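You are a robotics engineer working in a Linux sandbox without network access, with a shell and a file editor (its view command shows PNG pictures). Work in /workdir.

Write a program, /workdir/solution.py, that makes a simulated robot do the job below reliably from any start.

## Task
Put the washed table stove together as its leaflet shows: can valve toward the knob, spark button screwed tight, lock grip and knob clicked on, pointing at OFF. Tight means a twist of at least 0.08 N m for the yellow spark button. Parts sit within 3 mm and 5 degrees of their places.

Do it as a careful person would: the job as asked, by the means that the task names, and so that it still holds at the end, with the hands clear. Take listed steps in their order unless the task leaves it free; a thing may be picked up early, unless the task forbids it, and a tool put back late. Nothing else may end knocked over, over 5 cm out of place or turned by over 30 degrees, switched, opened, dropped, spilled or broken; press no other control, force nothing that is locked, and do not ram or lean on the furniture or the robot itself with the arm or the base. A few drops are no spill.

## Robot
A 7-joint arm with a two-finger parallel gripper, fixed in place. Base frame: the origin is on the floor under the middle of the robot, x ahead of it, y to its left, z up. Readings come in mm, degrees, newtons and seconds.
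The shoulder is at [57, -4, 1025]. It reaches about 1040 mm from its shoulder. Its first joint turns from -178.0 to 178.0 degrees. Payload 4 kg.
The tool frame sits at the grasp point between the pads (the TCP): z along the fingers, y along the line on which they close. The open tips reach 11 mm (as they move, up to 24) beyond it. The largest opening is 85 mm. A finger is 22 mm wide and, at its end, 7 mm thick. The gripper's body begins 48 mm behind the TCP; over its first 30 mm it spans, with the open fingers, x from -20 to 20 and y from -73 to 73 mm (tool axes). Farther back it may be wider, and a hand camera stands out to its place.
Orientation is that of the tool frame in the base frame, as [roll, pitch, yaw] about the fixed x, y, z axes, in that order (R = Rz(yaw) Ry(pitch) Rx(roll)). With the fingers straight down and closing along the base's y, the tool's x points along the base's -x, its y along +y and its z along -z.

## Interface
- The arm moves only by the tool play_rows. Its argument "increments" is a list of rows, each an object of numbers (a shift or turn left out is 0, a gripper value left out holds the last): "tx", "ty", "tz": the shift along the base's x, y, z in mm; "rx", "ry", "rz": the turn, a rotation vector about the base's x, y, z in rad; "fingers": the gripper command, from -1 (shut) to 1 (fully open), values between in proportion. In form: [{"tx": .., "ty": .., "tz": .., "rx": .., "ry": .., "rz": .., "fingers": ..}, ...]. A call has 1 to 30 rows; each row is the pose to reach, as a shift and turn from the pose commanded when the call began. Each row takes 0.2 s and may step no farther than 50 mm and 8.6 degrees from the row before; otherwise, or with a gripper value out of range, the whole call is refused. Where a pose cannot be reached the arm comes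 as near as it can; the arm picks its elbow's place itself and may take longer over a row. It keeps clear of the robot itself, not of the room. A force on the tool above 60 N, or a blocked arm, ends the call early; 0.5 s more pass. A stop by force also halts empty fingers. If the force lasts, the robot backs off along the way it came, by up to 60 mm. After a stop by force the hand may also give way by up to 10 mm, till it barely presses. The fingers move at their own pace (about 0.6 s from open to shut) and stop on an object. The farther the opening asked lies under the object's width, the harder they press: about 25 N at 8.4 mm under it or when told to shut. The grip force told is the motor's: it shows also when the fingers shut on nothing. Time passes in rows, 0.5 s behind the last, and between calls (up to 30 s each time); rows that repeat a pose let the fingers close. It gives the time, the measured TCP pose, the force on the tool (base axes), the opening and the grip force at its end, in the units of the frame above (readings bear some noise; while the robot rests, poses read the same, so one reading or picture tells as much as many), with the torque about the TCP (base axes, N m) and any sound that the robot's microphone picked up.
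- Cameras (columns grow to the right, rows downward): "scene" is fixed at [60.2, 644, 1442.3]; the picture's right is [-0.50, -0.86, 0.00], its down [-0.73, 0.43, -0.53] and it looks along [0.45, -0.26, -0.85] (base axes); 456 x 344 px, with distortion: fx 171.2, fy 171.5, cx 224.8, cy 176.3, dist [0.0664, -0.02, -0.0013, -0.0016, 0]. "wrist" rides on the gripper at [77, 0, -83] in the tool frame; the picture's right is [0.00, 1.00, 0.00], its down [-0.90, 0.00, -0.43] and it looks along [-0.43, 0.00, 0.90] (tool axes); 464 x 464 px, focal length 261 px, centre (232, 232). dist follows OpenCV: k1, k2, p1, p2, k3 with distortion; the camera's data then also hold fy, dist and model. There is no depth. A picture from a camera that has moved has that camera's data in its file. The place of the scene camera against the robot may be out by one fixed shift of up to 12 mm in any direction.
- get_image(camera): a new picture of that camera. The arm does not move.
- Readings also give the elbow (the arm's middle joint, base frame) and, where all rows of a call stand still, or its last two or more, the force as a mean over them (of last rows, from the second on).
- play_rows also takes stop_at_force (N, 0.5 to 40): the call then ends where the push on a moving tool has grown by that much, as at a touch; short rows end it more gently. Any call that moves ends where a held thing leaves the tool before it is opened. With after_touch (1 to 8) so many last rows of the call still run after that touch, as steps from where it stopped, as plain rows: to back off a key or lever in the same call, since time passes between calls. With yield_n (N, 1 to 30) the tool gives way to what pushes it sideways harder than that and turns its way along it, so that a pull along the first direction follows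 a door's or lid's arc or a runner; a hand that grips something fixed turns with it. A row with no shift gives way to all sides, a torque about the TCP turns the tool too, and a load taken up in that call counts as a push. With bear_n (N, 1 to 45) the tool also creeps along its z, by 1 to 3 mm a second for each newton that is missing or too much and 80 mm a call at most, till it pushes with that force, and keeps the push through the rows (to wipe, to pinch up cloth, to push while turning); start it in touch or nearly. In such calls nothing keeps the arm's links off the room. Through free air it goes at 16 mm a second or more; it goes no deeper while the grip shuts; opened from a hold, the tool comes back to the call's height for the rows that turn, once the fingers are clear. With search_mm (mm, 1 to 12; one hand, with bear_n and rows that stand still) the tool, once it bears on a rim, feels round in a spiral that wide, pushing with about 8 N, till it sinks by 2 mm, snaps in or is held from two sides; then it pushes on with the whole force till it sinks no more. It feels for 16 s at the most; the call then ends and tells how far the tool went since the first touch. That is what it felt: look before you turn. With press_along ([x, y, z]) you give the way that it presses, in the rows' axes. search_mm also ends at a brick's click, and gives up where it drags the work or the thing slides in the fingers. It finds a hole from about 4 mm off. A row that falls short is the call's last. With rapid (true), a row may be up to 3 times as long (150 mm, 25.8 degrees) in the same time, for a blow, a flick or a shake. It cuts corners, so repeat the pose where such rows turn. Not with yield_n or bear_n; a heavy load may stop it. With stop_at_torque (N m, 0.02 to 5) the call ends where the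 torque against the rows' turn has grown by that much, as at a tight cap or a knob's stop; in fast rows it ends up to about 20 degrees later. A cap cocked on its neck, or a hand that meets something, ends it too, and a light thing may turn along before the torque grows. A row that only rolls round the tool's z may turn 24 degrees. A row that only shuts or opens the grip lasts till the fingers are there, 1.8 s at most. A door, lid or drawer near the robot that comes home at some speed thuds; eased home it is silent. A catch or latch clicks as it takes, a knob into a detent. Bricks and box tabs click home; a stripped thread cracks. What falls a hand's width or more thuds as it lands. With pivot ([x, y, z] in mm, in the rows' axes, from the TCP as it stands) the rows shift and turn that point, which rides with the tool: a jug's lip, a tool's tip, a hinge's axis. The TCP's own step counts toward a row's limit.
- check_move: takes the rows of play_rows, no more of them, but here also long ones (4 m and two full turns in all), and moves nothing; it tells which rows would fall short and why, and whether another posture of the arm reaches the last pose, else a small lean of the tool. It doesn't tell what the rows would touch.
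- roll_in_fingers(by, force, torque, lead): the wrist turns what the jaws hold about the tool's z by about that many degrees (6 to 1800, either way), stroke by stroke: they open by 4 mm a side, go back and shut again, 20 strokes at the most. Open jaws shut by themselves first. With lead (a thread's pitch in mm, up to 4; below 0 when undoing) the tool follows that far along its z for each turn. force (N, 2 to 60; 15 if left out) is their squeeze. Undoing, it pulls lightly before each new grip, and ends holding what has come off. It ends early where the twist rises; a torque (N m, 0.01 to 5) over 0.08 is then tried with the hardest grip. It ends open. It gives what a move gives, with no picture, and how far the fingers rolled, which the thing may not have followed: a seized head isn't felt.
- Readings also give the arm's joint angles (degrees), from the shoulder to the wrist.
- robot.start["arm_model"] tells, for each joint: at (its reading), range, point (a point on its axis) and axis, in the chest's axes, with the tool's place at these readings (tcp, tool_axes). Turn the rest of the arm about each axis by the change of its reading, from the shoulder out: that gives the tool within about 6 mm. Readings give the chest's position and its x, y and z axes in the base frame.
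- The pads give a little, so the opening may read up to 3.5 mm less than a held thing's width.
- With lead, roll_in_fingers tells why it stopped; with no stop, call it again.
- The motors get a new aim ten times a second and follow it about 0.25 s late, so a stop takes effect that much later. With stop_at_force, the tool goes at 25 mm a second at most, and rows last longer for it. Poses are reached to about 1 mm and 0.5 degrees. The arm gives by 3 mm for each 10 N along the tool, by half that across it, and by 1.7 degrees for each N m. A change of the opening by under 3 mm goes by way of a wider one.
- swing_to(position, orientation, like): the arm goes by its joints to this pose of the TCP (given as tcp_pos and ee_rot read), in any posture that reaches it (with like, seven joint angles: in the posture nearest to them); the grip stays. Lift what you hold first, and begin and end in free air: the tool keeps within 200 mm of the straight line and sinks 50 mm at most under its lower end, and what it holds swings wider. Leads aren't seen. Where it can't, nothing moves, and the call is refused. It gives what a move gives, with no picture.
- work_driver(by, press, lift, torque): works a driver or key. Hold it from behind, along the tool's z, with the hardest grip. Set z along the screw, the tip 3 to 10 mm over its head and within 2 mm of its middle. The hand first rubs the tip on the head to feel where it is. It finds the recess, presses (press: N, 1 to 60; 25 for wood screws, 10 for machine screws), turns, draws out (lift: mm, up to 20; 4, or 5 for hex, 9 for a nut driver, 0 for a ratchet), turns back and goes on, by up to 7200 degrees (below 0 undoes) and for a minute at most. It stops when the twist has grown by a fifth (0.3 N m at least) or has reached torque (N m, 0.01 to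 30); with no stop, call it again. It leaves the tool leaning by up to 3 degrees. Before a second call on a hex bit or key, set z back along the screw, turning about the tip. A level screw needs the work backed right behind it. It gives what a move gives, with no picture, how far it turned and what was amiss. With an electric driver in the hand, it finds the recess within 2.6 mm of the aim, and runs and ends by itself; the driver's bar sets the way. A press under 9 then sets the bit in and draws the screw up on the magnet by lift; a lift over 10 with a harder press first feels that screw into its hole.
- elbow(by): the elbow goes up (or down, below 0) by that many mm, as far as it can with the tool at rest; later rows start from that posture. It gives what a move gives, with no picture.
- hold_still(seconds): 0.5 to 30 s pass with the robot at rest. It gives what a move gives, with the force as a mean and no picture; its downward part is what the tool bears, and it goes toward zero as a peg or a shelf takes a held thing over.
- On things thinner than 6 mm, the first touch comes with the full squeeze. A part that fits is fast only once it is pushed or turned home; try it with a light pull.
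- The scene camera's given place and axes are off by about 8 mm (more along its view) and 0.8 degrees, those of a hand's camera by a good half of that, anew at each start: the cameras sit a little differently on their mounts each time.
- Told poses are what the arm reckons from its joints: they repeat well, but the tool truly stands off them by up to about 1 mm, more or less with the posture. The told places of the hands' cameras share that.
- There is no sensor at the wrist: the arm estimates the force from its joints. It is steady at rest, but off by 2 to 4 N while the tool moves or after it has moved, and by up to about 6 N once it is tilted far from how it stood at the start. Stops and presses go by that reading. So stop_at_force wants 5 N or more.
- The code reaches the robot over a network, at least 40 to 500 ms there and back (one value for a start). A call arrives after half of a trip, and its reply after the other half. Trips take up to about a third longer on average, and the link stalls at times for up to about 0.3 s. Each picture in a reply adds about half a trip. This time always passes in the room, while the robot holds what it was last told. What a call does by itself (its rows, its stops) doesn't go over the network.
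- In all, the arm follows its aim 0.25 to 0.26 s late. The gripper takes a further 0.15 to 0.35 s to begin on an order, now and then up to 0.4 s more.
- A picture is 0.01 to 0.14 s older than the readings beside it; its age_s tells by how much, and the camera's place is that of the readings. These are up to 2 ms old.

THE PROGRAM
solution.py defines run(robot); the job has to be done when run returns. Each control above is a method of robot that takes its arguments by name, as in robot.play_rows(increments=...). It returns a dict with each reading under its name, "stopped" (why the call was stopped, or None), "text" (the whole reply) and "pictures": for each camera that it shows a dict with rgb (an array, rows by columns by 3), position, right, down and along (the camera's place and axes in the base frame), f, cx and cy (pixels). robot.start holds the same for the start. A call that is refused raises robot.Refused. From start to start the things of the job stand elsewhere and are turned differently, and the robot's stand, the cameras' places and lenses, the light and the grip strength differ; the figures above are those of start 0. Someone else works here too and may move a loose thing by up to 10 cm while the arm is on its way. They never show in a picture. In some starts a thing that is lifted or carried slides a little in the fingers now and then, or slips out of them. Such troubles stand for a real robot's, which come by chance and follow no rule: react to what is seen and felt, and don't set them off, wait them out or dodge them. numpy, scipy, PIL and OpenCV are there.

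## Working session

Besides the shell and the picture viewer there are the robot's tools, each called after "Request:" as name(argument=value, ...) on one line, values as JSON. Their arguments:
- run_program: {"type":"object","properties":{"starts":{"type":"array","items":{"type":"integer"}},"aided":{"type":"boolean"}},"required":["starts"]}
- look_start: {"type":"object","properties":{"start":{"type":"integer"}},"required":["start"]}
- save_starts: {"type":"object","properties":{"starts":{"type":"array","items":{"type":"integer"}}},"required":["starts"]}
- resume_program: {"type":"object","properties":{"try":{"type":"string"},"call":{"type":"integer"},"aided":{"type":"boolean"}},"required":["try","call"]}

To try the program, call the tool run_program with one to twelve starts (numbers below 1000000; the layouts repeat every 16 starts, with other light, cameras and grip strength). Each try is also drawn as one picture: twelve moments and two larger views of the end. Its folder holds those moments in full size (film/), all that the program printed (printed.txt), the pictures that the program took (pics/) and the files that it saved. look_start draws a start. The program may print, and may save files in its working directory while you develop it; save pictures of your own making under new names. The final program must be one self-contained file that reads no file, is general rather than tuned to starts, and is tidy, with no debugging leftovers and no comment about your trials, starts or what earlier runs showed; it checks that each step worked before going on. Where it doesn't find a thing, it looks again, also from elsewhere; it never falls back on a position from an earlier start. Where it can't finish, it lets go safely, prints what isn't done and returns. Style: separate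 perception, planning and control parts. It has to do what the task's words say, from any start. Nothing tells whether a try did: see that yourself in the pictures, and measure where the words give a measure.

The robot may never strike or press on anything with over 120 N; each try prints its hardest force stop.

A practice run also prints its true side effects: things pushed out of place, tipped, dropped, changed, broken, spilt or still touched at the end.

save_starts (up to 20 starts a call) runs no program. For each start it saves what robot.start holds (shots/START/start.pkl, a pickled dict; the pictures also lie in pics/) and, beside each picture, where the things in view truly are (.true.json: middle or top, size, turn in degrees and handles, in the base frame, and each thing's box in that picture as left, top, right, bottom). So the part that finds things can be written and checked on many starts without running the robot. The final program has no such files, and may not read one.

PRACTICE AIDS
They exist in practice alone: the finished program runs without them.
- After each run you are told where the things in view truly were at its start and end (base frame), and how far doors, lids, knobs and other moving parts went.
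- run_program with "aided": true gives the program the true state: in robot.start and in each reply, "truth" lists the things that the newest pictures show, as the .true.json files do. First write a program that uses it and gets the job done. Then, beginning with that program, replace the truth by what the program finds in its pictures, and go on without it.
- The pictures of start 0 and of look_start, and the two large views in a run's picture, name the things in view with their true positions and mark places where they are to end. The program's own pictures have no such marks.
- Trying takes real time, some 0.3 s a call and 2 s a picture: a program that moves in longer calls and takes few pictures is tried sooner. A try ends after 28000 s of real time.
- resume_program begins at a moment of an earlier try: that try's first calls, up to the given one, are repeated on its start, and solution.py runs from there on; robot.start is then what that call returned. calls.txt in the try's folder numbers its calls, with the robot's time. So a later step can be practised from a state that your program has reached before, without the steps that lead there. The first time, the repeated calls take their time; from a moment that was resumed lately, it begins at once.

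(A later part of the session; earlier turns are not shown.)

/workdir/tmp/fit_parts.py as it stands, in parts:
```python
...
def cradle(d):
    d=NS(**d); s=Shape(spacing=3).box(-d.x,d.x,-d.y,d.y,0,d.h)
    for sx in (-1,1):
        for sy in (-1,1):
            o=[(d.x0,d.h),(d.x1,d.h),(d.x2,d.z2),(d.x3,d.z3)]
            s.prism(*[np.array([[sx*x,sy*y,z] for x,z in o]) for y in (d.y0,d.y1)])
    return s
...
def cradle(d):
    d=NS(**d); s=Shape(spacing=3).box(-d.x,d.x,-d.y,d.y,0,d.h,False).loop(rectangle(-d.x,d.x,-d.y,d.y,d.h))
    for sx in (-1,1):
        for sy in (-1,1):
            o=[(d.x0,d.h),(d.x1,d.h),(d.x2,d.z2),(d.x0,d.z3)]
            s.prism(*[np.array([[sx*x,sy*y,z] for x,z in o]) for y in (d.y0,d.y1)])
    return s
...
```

Request:
run_program(starts=[112,113,114,115,116,117,118,119,120,121])

```text
start 112: the program ran to its end; ended at 1633 s after 717 calls; force stops 0; side effects: none; picture: runs/033_start112/film.png
truly, at the start (base frame, mm): red stove case middle [446.0, 595.0, 777.0], turned -48.0 degrees; steel drip pan middle [260.0, 789.0, 749.0], turned -39.0 degrees; grey burner head middle [73.0, 751.0, 757.0], turned 56.0 degrees; brass burner cap middle [216.0, 549.0, 748.0], turned -147.0 degrees; black wind ring middle [161.0, 624.0, 753.0], turned -45.0 degrees; pot support middle [115.0, 555.0, 764.0], turned 137.0 degrees; pot support middle [412.0, 385.0, 764.0], turned 33.0 degrees; pot support middle [262.0, 479.0, 764.0], turned -30.0 degrees; pot support middle [398.0, 287.0, 764.0], turned -142.0 degrees; grey can cradle middle [625.0, 462.0, 754.0], turned -49.0 degrees; orange gas can middle [475.0, 329.0, 805.0], turned -149.0 degrees; black can cover middle [774.0, 379.0, 762.0], turned 92.0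 degrees; green battery middle [301.0, 382.0, 765.0], turned 35.0 degrees; gas knob middle [438.0, 211.0, 749.0], turned 173.0 degrees; blue lock grip middle [611.0, 258.0, 752.0], turned -21.0 degrees; yellow spark button middle [536.0, 402.0, 753.0], turned -59.0 degrees
truly, at the end (base frame, mm): red stove case middle [446.0, 594.0, 777.0], turned -48.0 degrees; steel drip pan middle [419.0, 641.0, 807.0], turned -48.0 degrees; grey burner head middle [421.0, 642.0, 815.0], turned 84.0 degrees; brass burner cap middle [421.0, 642.0, 834.0], turned 137.0 degrees; black wind ring middle [419.0, 641.0, 815.0], turned -31.0 degrees; pot support middle [486.0, 639.0, 826.0], turned -3.0 degrees; pot support middle [352.0, 645.0, 826.0], turned 178.0 degrees; pot support middle [423.0, 708.0, 826.0], turned 87.0 degrees; pot support middle [417.0, 575.0, 826.0], turned -92.0 degrees; black can cover middle [531.0, 548.0, 816.0], turned 132.0 degrees; gas knob middle [474.0, 457.0, 808.0], turned -47.0 degrees; blue lock grip middle [379.0, 530.0, 811.0], turned -111.0 degrees; yellow spark button middle [433.0, 499.0, 812.0], turned -53.0 degrees; stove leaflet middle [648.0, 726.0, 873.0], turned -48.0 degrees
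pot support: it has slid in the fingers
can cover: it has slid in the fingers
battery: it slipped out of the fingers
The stove is put together.

start 113: the program ran to its end; ended at 1006 s after 460 calls; force stops 0; side effects: none; picture: runs/033_start113/film.png
truly, at the start (base frame, mm): red stove case middle [320.0, 587.0, 777.0], turned -44.0 degrees; steel drip pan middle [102.0, 811.0, 749.0], turned -44.0 degrees; grey burner head middle [-46.0, 756.0, 757.0], turned -1.0 degrees; brass burner cap middle [98.0, 509.0, 748.0], turned 43.0 degrees; black wind ring middle [2.0, 607.0, 753.0], turned -48.0 degrees; pot support middle [-136.0, 647.0, 764.0], turned -33.0 degrees; pot support middle [370.0, 286.0, 764.0], turned 84.0 degrees; pot support middle [319.0, 352.0, 764.0], turned -83.0 degrees; pot support middle [197.0, 416.0, 764.0], turned 116.0 degrees; grey can cradle middle [566.0, 463.0, 754.0], turned 137.0 degrees; orange gas can middle [483.0, 317.0, 805.0], turned -44.0 degrees; black can cover middle [673.0, 304.0, 762.0], turned -40.0 degrees; green battery middle [488.0, 167.0, 765.0], turned -118.0 degrees; gas knob middle [325.0, 229.0, 749.0], turned 122.0 degrees; blue lock grip middle [414.0, 141.0, 752.0], turned 173.0 degrees; yellow spark button middle [428.0, 260.0, 753.0], turned 178.0 degrees
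truly, at the end (base frame, mm): red stove case middle [320.0, 587.0, 777.0], turned -44.0 degrees; steel drip pan middle [291.0, 633.0, 807.0], turned -134.0 degrees; grey burner head middle [291.0, 632.0, 815.0], turned 22.0 degrees; brass burner cap middle [291.0, 633.0, 834.0], turned -150.0 degrees; black wind ring middle [290.0, 633.0, 815.0], turned 177.0 degrees; pot support middle [292.0, 567.0, 826.0], turned -89.0 degrees; pot support middle [224.0, 632.0, 826.0], turned -180.0 degrees; pot support middle [291.0, 701.0, 826.0], turned 91.0 degrees; pot support middle [358.0, 634.0, 826.0], turned 1.0 degrees; black can cover middle [409.0, 546.0, 816.0], turned -44.0 degrees; gas knob middle [357.0, 452.0, 808.0], turned -44.0 degrees; blue lock grip middle [257.0, 518.0, 811.0], turned 173.0 degrees; yellow spark button middle [313.0, 491.0, 812.0], turned 178.0 degrees; stove leaflet middle [485.0, 797.0, 873.0], turned -52.0 degrees
drip pan: it is not where it was
The stove is put together.

start 114: the program ran to its end; ended at 799 s after 445 calls; force stops 0; side effects: none; picture: runs/033_start114/film.png
truly, at the start (base frame, mm): red stove case middle [341.0, 558.0, 777.0], turned -48.0 degrees; steel drip pan middle [166.0, 752.0, 749.0], turned -49.0 degrees; grey burner head middle [-78.0, 651.0, 757.0], turned 98.0 degrees; brass burner cap middle [196.0, 465.0, 748.0], turned -31.0 degrees; black wind ring middle [30.0, 566.0, 753.0], turned -176.0 degrees; pot support middle [218.0, 360.0, 764.0], turned -126.0 degrees; pot support middle [154.0, 532.0, 764.0], turned 165.0 degrees; pot support middle [288.0, 364.0, 764.0], turned -160.0 degrees; pot support middle [325.0, 254.0, 764.0], turned 53.0 degrees;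 grey can cradle middle [509.0, 413.0, 754.0], turned -53.0 degrees; orange gas can middle [430.0, 282.0, 805.0], turned -103.0 degrees; black can cover middle [704.0, 389.0, 762.0], turned -77.0 degrees; green battery middle [484.0, 119.0, 765.0], turned 98.0 degrees; gas knob middle [392.0, 185.0, 749.0], turned 52.0 degrees; blue lock grip middle [506.0, 155.0, 752.0], turned -152.0 degrees; yellow spark button middle [422.0, 127.0, 753.0], turned 123.0 degrees
truly, at the end (base frame, mm): red stove case middle [341.0, 558.0, 777.0], turned -48.0 degrees; steel drip pan middle [314.0, 606.0, 807.0], turned 42.0 degrees; grey burner head middle [315.0, 606.0, 815.0], turned 100.0 degrees; brass burner cap middle [316.0, 606.0, 834.0], turned -29.0 degrees; black wind ring middle [313.0, 605.0, 815.0], turned -11.0 degrees; pot support middle [380.0, 603.0, 826.0], turned -3.0 degrees; pot support middle [318.0, 673.0, 826.0], turned 87.0 degrees; pot support middle [248.0, 610.0, 826.0], turned 177.0 degrees; pot support middle [309.0, 539.0, 826.0], turned -94.0 degrees; black can cover middle [426.0, 511.0, 816.0], turned -48.0 degrees; gas knob middle [367.0, 421.0, 808.0], turned -48.0 degrees; blue lock grip middle [273.0, 495.0, 811.0], turned 119.0 degrees; yellow spark button middle [327.0, 463.0, 812.0], turned 123.0 degrees; stove leaflet middle [540.0, 726.0, 873.0], turned -52.0 degrees
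drip pan: it slipped out of the fingers
The stove is put together.

start 115: the program ran to its end; ended at 873 s after 416 calls; force stops 0; side effects: none; picture: runs/033_start115/film.png
truly, at the start (base frame, mm): red stove case middle [450.0, 584.0, 777.0], turned -44.0 degrees; steel drip pan middle [316.0, 839.0, 749.0], turned 130.0 degrees; grey burner head middle [45.0, 672.0, 757.0], turned 50.0 degrees; brass burner cap middle [245.0, 522.0, 748.0], turned -15.0 degrees; black wind ring middle [220.0, 681.0, 753.0], turned -65.0 degrees; pot support middle [212.0, 462.0, 764.0], turned -61.0 degrees; pot support middle [128.0, 557.0, 764.0], turned -78.0 degrees; pot support middle [382.0, 385.0, 764.0], turned 150.0 degrees; pot support middle [469.0, 336.0, 764.0], turned -134.0 degrees; grey can cradle middle [642.0, 423.0, 754.0], turned -44.0 degrees; orange gas can middle [550.0, 319.0, 805.0], turned 79.0 degrees; black can cover middle [764.0, 359.0, 762.0], turned -60.0 degrees; green battery middle [416.0, 250.0, 765.0], turned 20.0 degrees; gas knob middle [474.0, 266.0, 749.0], turned -130.0 degrees; blue lock grip middle [638.0, 230.0, 752.0], turned -90.0 degrees; yellow spark button middle [494.0, 191.0, 753.0], turned -61.0 degrees
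truly, at the end (base frame, mm): red stove case middle [450.0, 584.0, 777.0], turned -44.0 degrees; steel drip pan middle [422.0, 629.0, 807.0], turned 135.0 degrees; grey burner head middle [421.0, 630.0, 815.0], turned -66.0 degrees; brass burner cap middle [421.0, 630.0, 834.0], turned -133.0 degrees; black wind ring middle [421.0, 629.0, 815.0], turned -34.0 degrees; pot support middle [489.0, 630.0, 826.0], turned 0.0 degrees; pot support middle [422.0, 561.0, 826.0], turned -90.0 degrees; pot support middle [422.0, 696.0, 826.0], turned 90.0 degrees; pot support middle [355.0, 630.0, 826.0], turned -179.0 degrees; black can cover middle [539.0, 542.0, 816.0], turned -44.0 degrees; gas knob middle [485.0, 449.0, 808.0], turned -45.0 degrees; blue lock grip middle [386.0, 516.0, 811.0], turned 180.0 degrees; yellow spark button middle [442.0, 488.0, 812.0], turned 24.0 degrees; stove leaflet middle [681.0, 730.0, 873.0], turned -53.0 degrees; stained membrane filter middle [739.0, 187.0, 816.0], turned -45.0 degrees
The stove is put together.

start 116: the program ran to its end; ended at 868 s after 453 calls; force stops 0; side effects: none; picture: runs/033_start116/film.png
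truly, at the start (base frame, mm): red stove case middle [504.0, 512.0, 777.0], turned -48.0 degrees; steel drip pan middle [320.0, 712.0, 749.0], turned -46.0 degrees; grey burner head middle [150.0, 617.0, 762.0], turned 123.0 degrees; brass burner cap middle [189.0, 498.0, 748.0], turned -114.0 degrees; black wind ring middle [240.0, 578.0, 753.0], turned -44.0 degrees; pot support middle [341.0, 458.0, 764.0], turned 168.0 degrees; pot support middle [408.0, 340.0, 764.0], turned -155.0 degrees; pot support middle [290.0, 410.0, 764.0], turned -15.0 degrees; pot support middle [702.0, 115.0, 764.0], turned -34.0 degrees; grey can cradle middle [661.0, 361.0, 754.0], turned -52.0 degrees; orange gas can middle [499.0, 253.0, 805.0], turned 31.0 degrees; black can cover middle [778.0, 299.0, 762.0], turned -48.0 degrees; green battery middle [660.0, 224.0, 765.0], turned 51.0 degrees; gas knob middle [614.0, 118.0, 749.0], turned -115.0 degrees; blue lock grip middle [748.0, 148.0, 752.0], turned -120.0 degrees; yellow spark button middle [574.0, 184.0, 753.0], turned 134.0 degrees
truly, at the end (base frame, mm): red stove case middle [504.0, 512.0, 777.0], turned -48.0 degrees; steel drip pan middle [478.0, 559.0, 807.0], turned 42.0 degrees; grey burner head middle [478.0, 559.0, 815.0], turned 20.0 degrees; brass burner cap middle [478.0, 560.0, 834.0], turned -116.0 degrees; black wind ring middle [478.0, 559.0, 815.0], turned 104.0 degrees; pot support middle [482.0, 627.0, 826.0], turned 86.0 degrees; pot support middle [411.0, 564.0, 826.0], turned 177.0 degrees; pot support middle [545.0, 555.0, 826.0], turned -4.0 degrees; pot support middle [474.0, 492.0, 826.0], turned -94.0 degrees; black can cover middle [590.0, 466.0, 816.0], turned -48.0 degrees;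 gas knob middle [532.0, 375.0, 808.0], turned -47.0 degrees; blue lock grip middle [437.0, 448.0, 811.0], turned 149.0 degrees; yellow spark button middle [491.0, 417.0, 812.0], turned 136.0 degrees; stove leaflet middle [672.0, 730.0, 873.0], turned -47.0 degrees
burner cap: it is not where it was
burner cap: it slipped out of the fingers
The stove is put together.

start 117: the program ran to its end; ended at 849 s after 483 calls; force stops 0; side effects: none; picture: runs/033_start117/film.png
truly, at the start (base frame, mm): red stove case middle [500.0, 500.0, 777.0], turned -45.0 degrees; steel drip pan middle [324.0, 724.0, 749.0], turned -42.0 degrees; grey burner head middle [132.0, 665.0, 757.0], turned 50.0 degrees; brass burner cap middle [306.0, 429.0, 748.0], turned 56.0 degrees; black wind ring middle [214.0, 542.0, 753.0], turned -45.0 degrees; pot support middle [387.0, 399.0, 764.0], turned 140.0 degrees; pot support middle [279.0, 603.0, 764.0], turned 144.0 degrees; pot support middle [368.0, 356.0, 764.0], turned -54.0 degrees; pot support middle [725.0, 156.0, 764.0], turned -150.0 degrees; grey can cradle middle [691.0, 320.0, 754.0], turned -35.0 degrees; orange gas can middle [599.0, 238.0, 805.0], turned 42.0 degrees; black can cover middle [890.0, 374.0, 762.0], turned -86.0 degrees; green battery middle [485.0, 299.0, 765.0], turned -76.0 degrees; gas knob middle [588.0, 151.0, 749.0], turned -51.0 degrees; blue lock grip middle [649.0, 186.0, 752.0], turned -24.0 degrees; yellow spark button middle [640.0, 120.0, 753.0], turned -51.0 degrees
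truly, at the end (base frame, mm): red stove case middle [500.0, 500.0, 777.0], turned -45.0 degrees; steel drip pan middle [472.0, 546.0, 807.0], turned -45.0 degrees; grey burner head middle [472.0, 546.0, 815.0], turned 76.0 degrees; brass burner cap middle [472.0, 545.0, 834.0], turned 98.0 degrees; black wind ring middle [472.0, 547.0, 815.0], turned 15.0 degrees; pot support middle [406.0, 546.0, 826.0], turned -179.0 degrees; pot support middle [472.0, 613.0, 826.0], turned 90.0 degrees; pot support middle [539.0, 546.0, 826.0], turned 0.0 degrees; pot support middle [472.0, 478.0, 826.0], turned -90.0 degrees; black can cover middle [588.0, 458.0, 816.0], turned -45.0 degrees; gas knob middle [533.0, 364.0, 808.0], turned -45.0 degrees; blue lock grip middle [435.0, 433.0, 811.0], turned -85.0 degrees; yellow spark button middle [491.0, 404.0, 812.0], turned -52.0 degrees; stove leaflet middle [679.0, 714.0, 873.0], turned -42.0 degrees; stained membrane filter middle [810.0, 117.0, 816.0], turned -45.0 degrees
lock grip: it is not where it was
The stove is put together.

start 118: the program ran to its end; ended at 779 s after 430 calls; force stops 0; side effects: none; picture: runs/033_start118/film.png
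truly, at the start (base frame, mm): red stove case middle [281.0, 534.0, 777.0], turned -44.0 degrees; steel drip pan middle [72.0, 750.0, 749.0], turned 31.0 degrees; grey burner head middle [-83.0, 598.0, 757.0], turned 168.0 degrees; brass burner cap middle [178.0, 373.0, 748.0], turned -171.0 degrees; black wind ring middle [74.0, 429.0, 753.0], turned -141.0 degrees; pot support middle [139.0, 320.0, 764.0], turned -48.0 degrees; pot support middle [231.0, 244.0, 764.0], turned 137.0 degrees; pot support middle [509.0, 172.0, 764.0], turned -175.0 degrees; pot support middle [415.0, 137.0, 764.0], turned -76.0 degrees; grey can cradle middle [491.0, 373.0, 754.0], turned -44.0 degrees; orange gas can middle [376.0, 246.0, 805.0], turned -45.0 degrees; black can cover middle [607.0, 264.0, 762.0], turned -43.0 degrees; green battery middle [268.0, 255.0, 765.0], turned -146.0 degrees; gas knob middle [315.0, 189.0, 749.0], turned -177.0 degrees; blue lock grip middle [459.0, 270.0, 752.0], turned 162.0 degrees; yellow spark button middle [421.0, 54.0, 753.0], turned 77.0 degrees
truly, at the end (base frame, mm): red stove case middle [281.0, 534.0, 777.0], turned -44.0 degrees; steel drip pan middle [253.0, 580.0, 807.0], turned -44.0 degrees; grey burner head middle [251.0, 580.0, 815.0], turned 168.0 degrees; brass burner cap middle [252.0, 581.0, 834.0], turned -171.0 degrees; black wind ring middle [254.0, 580.0, 815.0], turned 143.0 degrees; pot support middle [319.0, 581.0, 826.0], turned 1.0 degrees; pot support middle [185.0, 579.0, 826.0], turned -179.0 degrees; pot support middle [254.0, 513.0, 826.0], turned -89.0 degrees; pot support middle [252.0, 647.0, 826.0], turned 92.0 degrees; black can cover middle [369.0, 492.0, 816.0], turned -44.0 degrees;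 gas knob middle [317.0, 399.0, 808.0], turned -45.0 degrees; blue lock grip middle [217.0, 465.0, 811.0], turned 72.0 degrees; yellow spark button middle [274.0, 438.0, 812.0], turned 79.0 degrees; stove leaflet middle [568.0, 601.0, 873.0], turned -51.0 degrees
The stove is put together.

start 119: the program ran to its end; ended at 955 s after 454 calls; force stops 0; side effects: none; picture: runs/033_start119/film.png
truly, at the start (base frame, mm): red stove case middle [365.0, 571.0, 777.0], turned -48.0 degrees; steel drip pan middle [185.0, 804.0, 749.0], turned -51.0 degrees; grey burner head middle [37.0, 720.0, 762.0], turned -116.0 degrees; brass burner cap middle [140.0, 547.0, 748.0], turned 55.0 degrees; black wind ring middle [60.0, 601.0, 753.0], turned -50.0 degrees; pot support middle [91.0, 493.0, 764.0], turned 151.0 degrees; pot support middle [221.0, 459.0, 764.0], turned -59.0 degrees; pot support middle [358.0, 272.0, 764.0], turned -146.0 degrees; pot support middle [202.0, 379.0, 764.0], turned 137.0 degrees; grey can cradle middle [540.0, 393.0, 754.0], turned -42.0 degrees; orange gas can middle [421.0, 338.0, 805.0], turned -129.0 degrees; black can cover middle [709.0, 331.0, 762.0], turned 13.0 degrees; green battery middle [566.0, 302.0, 765.0], turned -180.0 degrees; gas knob middle [344.0, 359.0, 749.0], turned 47.0 degrees; blue lock grip middle [553.0, 205.0, 752.0], turned -61.0 degrees; yellow spark button middle [496.0, 290.0, 753.0], turned 35.0 degrees
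truly, at the end (base frame, mm): red stove case middle [365.0, 571.0, 777.0], turned -48.0 degrees; steel drip pan middle [338.0, 619.0, 807.0], turned -138.0 degrees; grey burner head middle [340.0, 618.0, 815.0], turned -114.0 degrees; brass burner cap middle [340.0, 619.0, 834.0], turned 57.0 degrees; black wind ring middle [339.0, 619.0, 815.0], turned 113.0 degrees; pot support middle [342.0, 686.0, 826.0], turned 87.0 degrees; pot support middle [405.0, 615.0, 826.0], turned -4.0 degrees; pot support middle [334.0, 553.0, 826.0], turned -93.0 degrees; pot support middle [271.0, 623.0, 826.0], turned 176.0 degrees; black can cover middle [450.0, 524.0, 816.0], turned -48.0 degrees; gas knob middle [392.0, 433.0, 808.0], turned -48.0 degrees; blue lock grip middle [297.0, 507.0, 811.0], turned -152.0 degrees; yellow spark button middle [351.0, 475.0, 812.0], turned 35.0 degrees; stove leaflet middle [616.0, 684.0, 873.0], turned -45.0 degrees; stained membrane filter middle [668.0, 187.0, 816.0], turned -45.0 degrees
The stove is put together.

start 120: the program ran to its end; ended at 909 s after 467 calls; force stops 0; side effects: none; picture: runs/033_start120/film.png
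truly, at the start (base frame, mm): red stove case middle [323.0, 489.0, 777.0], turned -43.0 degrees; steel drip pan middle [133.0, 693.0, 749.0], turned -40.0 degrees; grey burner head middle [174.0, 384.0, 757.0], turned -44.0 degrees; brass burner cap middle [116.0, 431.0, 748.0], turned -45.0 degrees; black wind ring middle [36.0, 483.0, 753.0], turned 40.0 degrees; pot support middle [107.0, 360.0, 764.0], turned -56.0 degrees; pot support middle [221.0, 351.0, 764.0], turned -131.0 degrees; pot support middle [348.0, 231.0, 764.0], turned -127.0 degrees; pot support middle [455.0, 33.0, 764.0], turned 135.0 degrees; grey can cradle middle [484.0, 320.0, 754.0], turned -63.0 degrees; orange gas can middle [402.0, 180.0, 805.0], turned -141.0 degrees; black can cover middle [676.0, 276.0, 762.0], turned 62.0 degrees; green battery middle [523.0, 213.0, 765.0], turned -125.0 degrees; gas knob middle [272.0, 244.0, 749.0], turned 173.0 degrees; blue lock grip middle [595.0, 172.0, 752.0], turned 155.0 degrees; yellow spark button middle [422.0, 98.0, 753.0], turned 32.0 degrees
truly, at the end (base frame, mm): red stove case middle [323.0, 489.0, 777.0], turned -43.0 degrees; steel drip pan middle [293.0, 534.0, 807.0], turned -43.0 degrees; grey burner head middle [293.0, 534.0, 815.0], turned -45.0 degrees; brass burner cap middle [293.0, 535.0, 834.0], turned -45.0 degrees; black wind ring middle [292.0, 534.0, 815.0], turned -75.0 degrees; pot support middle [225.0, 533.0, 826.0], turned -178.0 degrees; pot support middle [359.0, 537.0, 826.0], turned 2.0 degrees; pot support middle [295.0, 466.0, 826.0], turned -88.0 degrees; pot support middle [291.0, 602.0, 826.0], turned 92.0 degrees; black can cover middle [411.0, 448.0, 816.0], turned 137.0 degrees; gas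 knob middle [360.0, 354.0, 808.0], turned -44.0 degrees; blue lock grip middle [260.0, 420.0, 811.0], turned 65.0 degrees; yellow spark button middle [317.0, 392.0, 812.0], turned 33.0 degrees; stove leaflet middle [547.0, 614.0, 873.0], turned -39.0 degrees
wind ring: it slipped out of the fingers
The stove is put together.

start 121: the program ran to its end; ended at 805 s after 469 calls; force stops 0; side effects: none; picture: runs/033_start121/film.png
truly, at the start (base frame, mm): red stove case middle [333.0, 548.0, 777.0], turned -40.0 degrees; steel drip pan middle [173.0, 771.0, 749.0], turned -51.0 degrees; grey burner head middle [-57.0, 607.0, 757.0], turned 119.0 degrees; brass burner cap middle [128.0, 476.0, 748.0], turned -103.0 degrees; black wind ring middle [59.0, 547.0, 753.0], turned -43.0 degrees; pot support middle [317.0, 329.0, 764.0], turned -9.0 degrees; pot support middle [174.0, 405.0, 764.0], turned 90.0 degrees; pot support middle [265.0, 263.0, 764.0], turned 120.0 degrees; pot support middle [478.0, 214.0, 764.0], turned -32.0 degrees; grey can cradle middle [516.0, 414.0, 754.0], turned -36.0 degrees; orange gas can middle [417.0, 276.0, 805.0], turned -60.0 degrees; black can cover middle [598.0, 322.0, 762.0], turned -45.0 degrees; green battery middle [457.0, 84.0, 765.0], turned 36.0 degrees; gas knob middle [372.0, 201.0, 749.0], turned -78.0 degrees; blue lock grip middle [709.0, 324.0, 752.0], turned -86.0 degrees; yellow spark button middle [483.0, 125.0, 753.0], turned -17.0 degrees
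truly, at the end (base frame, mm): red stove case middle [334.0, 548.0, 777.0], turned -40.0 degrees; steel drip pan middle [302.0, 592.0, 807.0], turned -130.0 degrees; grey burner head middle [302.0, 591.0, 815.0], turned 113.0 degrees; brass burner cap middle [302.0, 592.0, 834.0], turned -110.0 degrees; black wind ring middle [302.0, 591.0, 815.0], turned 179.0 degrees; pot support middle [369.0, 598.0, 826.0], turned 5.0 degrees; pot support middle [308.0, 525.0, 826.0], turned -85.0 degrees; pot support middle [235.0, 585.0, 826.0], turned -176.0 degrees; pot support middle [295.0, 659.0, 826.0], turned 95.0 degrees; black can cover middle [424.0, 513.0, 816.0], turned -40.0 degrees; gas knob middle [379.0, 415.0, 808.0], turned -41.0 degrees; blue lock grip middle [275.0, 475.0, 811.0], turned -86.0 degrees; yellow spark button middle [333.0, 451.0, 812.0], turned -15.0 degrees; stove leaflet middle [527.0, 764.0, 873.0], turned -40.0 degrees
pot support: it slipped out of the fingers
can cradle: it slipped out of the fingers
The stove is put together.
```

```bash
cd /workdir
cd tmp; cat judge2.py | head -30; python judge2.py <<'E'
112: 446 594 -48 | 419 641 421 642 421 642 419 641 486 639 352 645 423 708 417 575 531 548 474 457 379 530 433 499
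113: 320 587 -44 | 291 633 291 632 291 633 290 633 292 567 224 632 291 701 358 634 409 546 357 452 257 518 313 491
114: 341 558 -48 | 314 606 315 606 316 606 313 605 380 603 318 673 248 610 309 539 426 511 367 421 273 495 327 463
115: 450 584 -44 | 422 629 421 630 421 630 421 629 489 630 422 561 422 696 355 630 539 542 485 449 386 516 442 488
116: 504 512 -48 | 478 559 478 559 478 560 478 559 482 627 411 564 545 555 474 492 590 466 532 375 437 448 491 417
117: 500 500 -45 | 472 546 472 546 472 545 472 547 406 546 472 613 539 546 472 478 588 458 533 364 435 433 491 404
118: 281 534 -44 | 253 580 251 580 252 581 254 580 319 581 185 579 254 513 252 647 369 492 317 399 217 465 274 438
119: 365 571 -48 | 338 619 340 618 340 619 339 619 342 686 405 615 334 553 271 623 450 524 392 433 297 507 351 475
120: 323 489 -43 | 293 534 293 534 293 535 292 534 225 533 359 537 295 466 291 602 411 448 360 354 260 420 317 392
121: 334 548 -40 | 302 592 302 591 302 592 302 591 369 598 308 525 235 585 295 659 424 513 379 415 275 475 333 451
E
cat ends.py; OMP_NUM_THREADS=1 timeout 500 python ends.py 033; cmp ../solution.py ../runs/033_start112/solution.py && echo same
```

```text
# judge2.py < lines "start: case_x case_y yaw | pan head cap ring s s s s cover knob lock button (x y each)"
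import sys,numpy as np
B=np.array([-52.5,12.5]); S=[B+67*np.array([np.cos(a),np.sin(a)]) for a in np.radians([45,135,225,315])]
want=[[B]]*4+[S]*4+[[(92.5,31.5)],[(120,-72)],[(2,-93)],[(62,-74)]]; names='pan head cap ring s s s s cover knob lock button'.split()
for l in sys.stdin:
    n,r=l.split(':'); c,p=(np.array(x.split(),float) for x in r.split('|')); p=p.reshape(-1,2)-c[:2]
    def errs(y):
        a=np.radians(y); q=p@np.array([[np.cos(a),-np.sin(a)],[np.sin(a),np.cos(a)]])
        return np.array([min(np.linalg.norm(x-np.array(w)) for w in ws) for x,ws in zip(q,want)])
    y=min(c[2]+np.arange(-.5,.51,.05),key=lambda y:(errs(y)[9:]**2).sum()); e=errs(y)
    print(n,f'max {e.max():.1f} ({names[e.argmax()]})',np.round(e,1))
112 max 1.5 (head) [0.8 1.5 1.5 0.8 1.1 1.2 0.3 0.8 1.2 0.2 0.4 0.7]
113 max 2.3 (s) [0.7 0.4 0.7 1.  1.6 1.1 2.3 0.3 0.5 0.2 0.5 0.6]
114 max 2.7 (s) [1.5 0.6 0.7 2.5 2.7 1.5 0.8 2.6 1.2 0.5 0.3 0.5]
115 max 1.7 (s) [1.  0.4 0.4 0.8 0.7 1.7 1.5 1.1 1.  0.5 0.4 0.4]
116 max 1.8 (s) [0.3 0.3 0.9 0.3 1.5 1.8 1.2 0.8 1.  0.2 0.4 0.7]
117 max 1.8 (cover) [0.1 0.1 1.1 0.9 1.1 0.4 0.3 1.2 1.8 0.1 0.3 0.1]
118 max 2.1 (ring) [1.1 1.1 1.5 2.1 0.4 0.5 1.1 1.2 0.4 0.2 1.1 0.3]
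119 max 2.2 (s) [1.3 0.9 1.  0.6 1.  1.1 2.2 1.7 0.8 0.7 0.4 0.6]
120 max 1.8 (s) [0.6 0.6 1.  1.5 1.6 1.8 1.3 1.1 0.8 0.5 0.5 0.6]
121 max 1.8 (s) [0.5 0.5 0.5 0.5 1.1 0.6 1.1 1.8 1.3 0.5 0.9 0.6]
# ends.py run : per start, the last picture, the can in its bay, and the battery in its tube (chosen by colour at the place)
import sys,glob,os,json,cv2,numpy as np
rows=[]
for d in sorted(glob.glob(f'/workdir/runs/{sys.argv[1]}*')):
    fs=sorted((f for f in glob.glob(d+'/pics/*wrist.png')),key=lambda f:int(os.path.basename(f).split('_')[0]))
    calls=[l.split() for l in open(d+'/calls.txt')]
    pics=[int(c[0]) for c in calls if c[-1]=='get_image'][1:]; fs=fs[1:]
    roll=next(int(c[0]) for c in calls if c[-1]=='roll_in_fingers')
    n=sum(p<roll for p in pics)
    def orange(f):
        h=cv2.cvtColor(cv2.imread(f),cv2.COLOR_BGR2HSV); return ((h[...,0]>7)&(h[...,0]<18)&(h[...,1]>150)&(h[...,2]>110)).mean()
    k=max(i for i in range(n) if orange(fs[i])>0.035)
    b=n-3
    def tile(f,label):
        im=cv2.resize(cv2.imread(f),(250,250),interpolation=cv2.INTER_AREA); cv2.putText(im,label,(4,15),0,0.5,(0,255,255),1); return im
    rows.append(np.hstack([tile(fs[k],d[-2:]+' can'),tile(fs[b],'battery'),tile(fs[-2],'end')]))
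cv2.imwrite('/workdir/tmp/v.png',np.vstack([np.hstack(rows[i:i+2]) for i in range(0,len(rows)-1,2)]))
same
```

View /workdir/tmp/v.png

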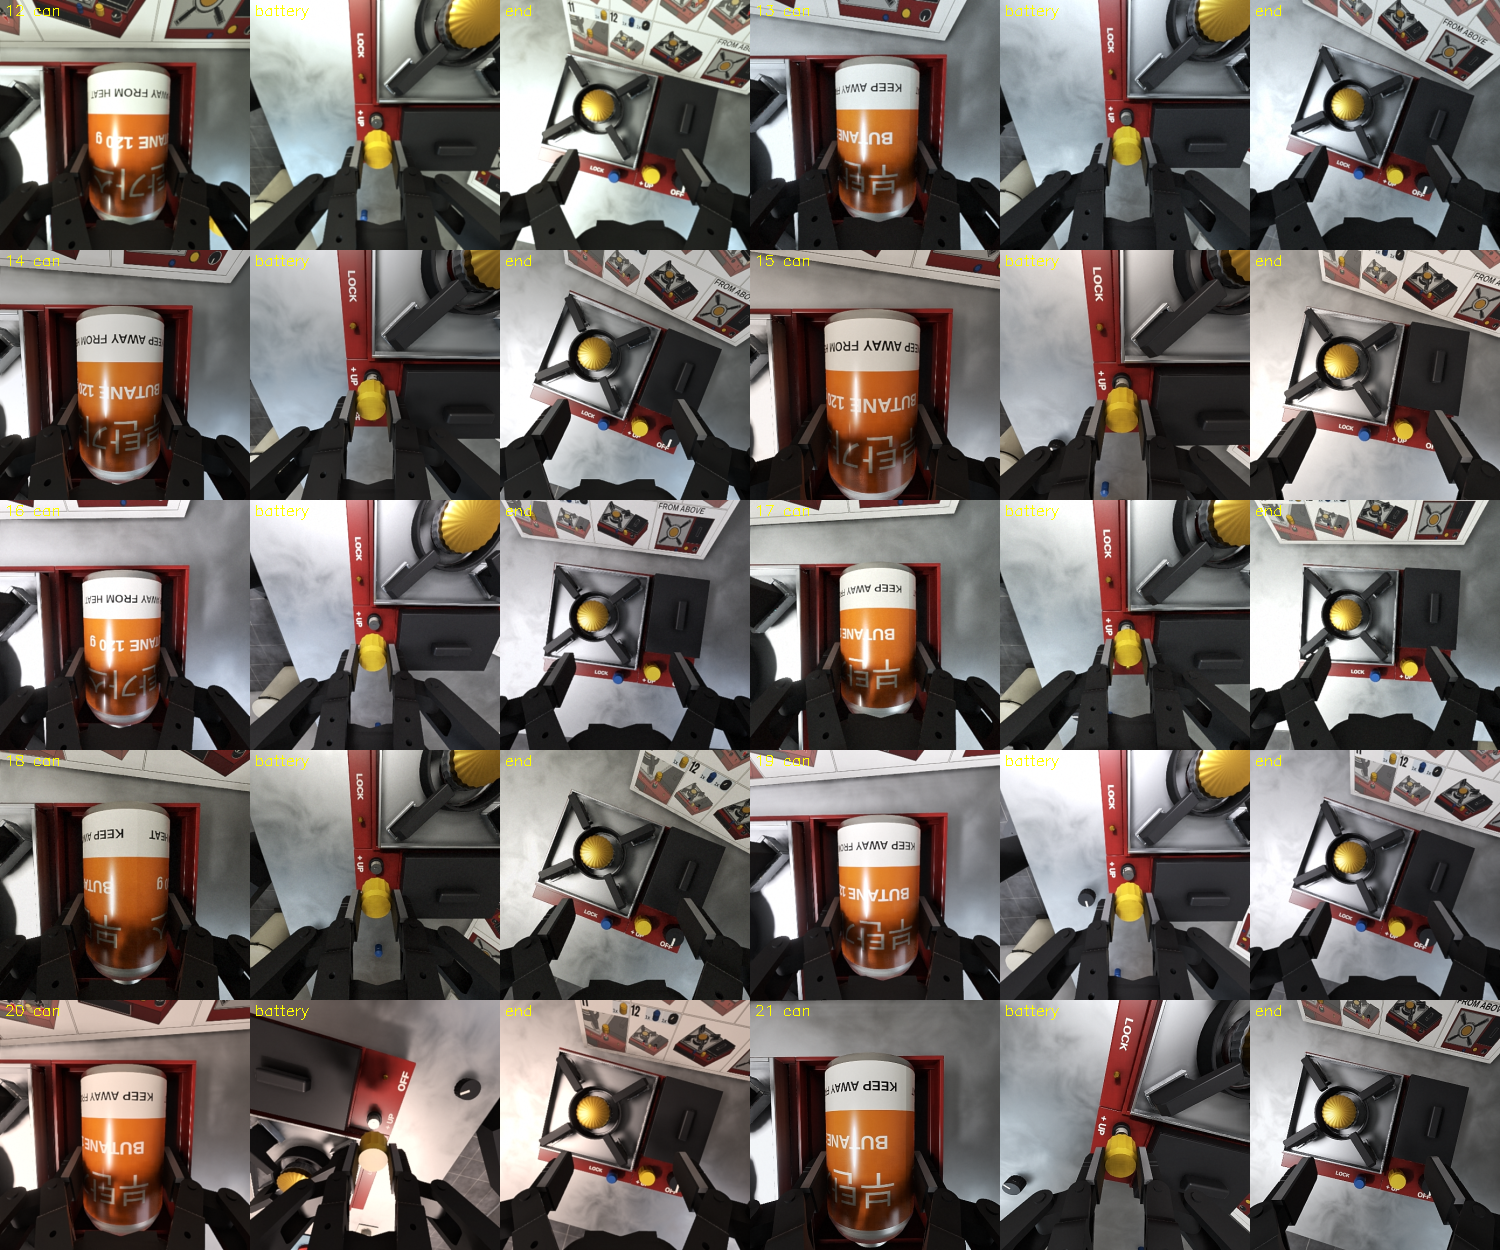

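```bash
cd /workdir && cmp solution.py tmp/final_B.py && echo same && wc -l solution.py && python3 -m py_compile solution.py && echo compiles && grep -nE "open\(|pickle|np\.load|imread|truth|imwrite|\.save\(" solution.py | head; ls -d */ | head -30
```

```text
same
2259 solution.py
compiles
1818:    def open(self, opening):
1891:            hand.open(self.plan.grip.loose)
2047:            hand.open(grip.wide)
2127:        hand.open(plan.grip.loose)
2133:        hand.open(85)
2151:            hand.open(plan.grip.loose)
2154:            hand.open(85)
2160:            hand.open(plan.grip.loose + 4)
2168:        hand.open(plan.grip.loose)
2197:        hand.open(max(plan.grip.loose, hand.opening))
__pycache__/
pics/
runs/
shots/
src/
start0/
tmp/
```

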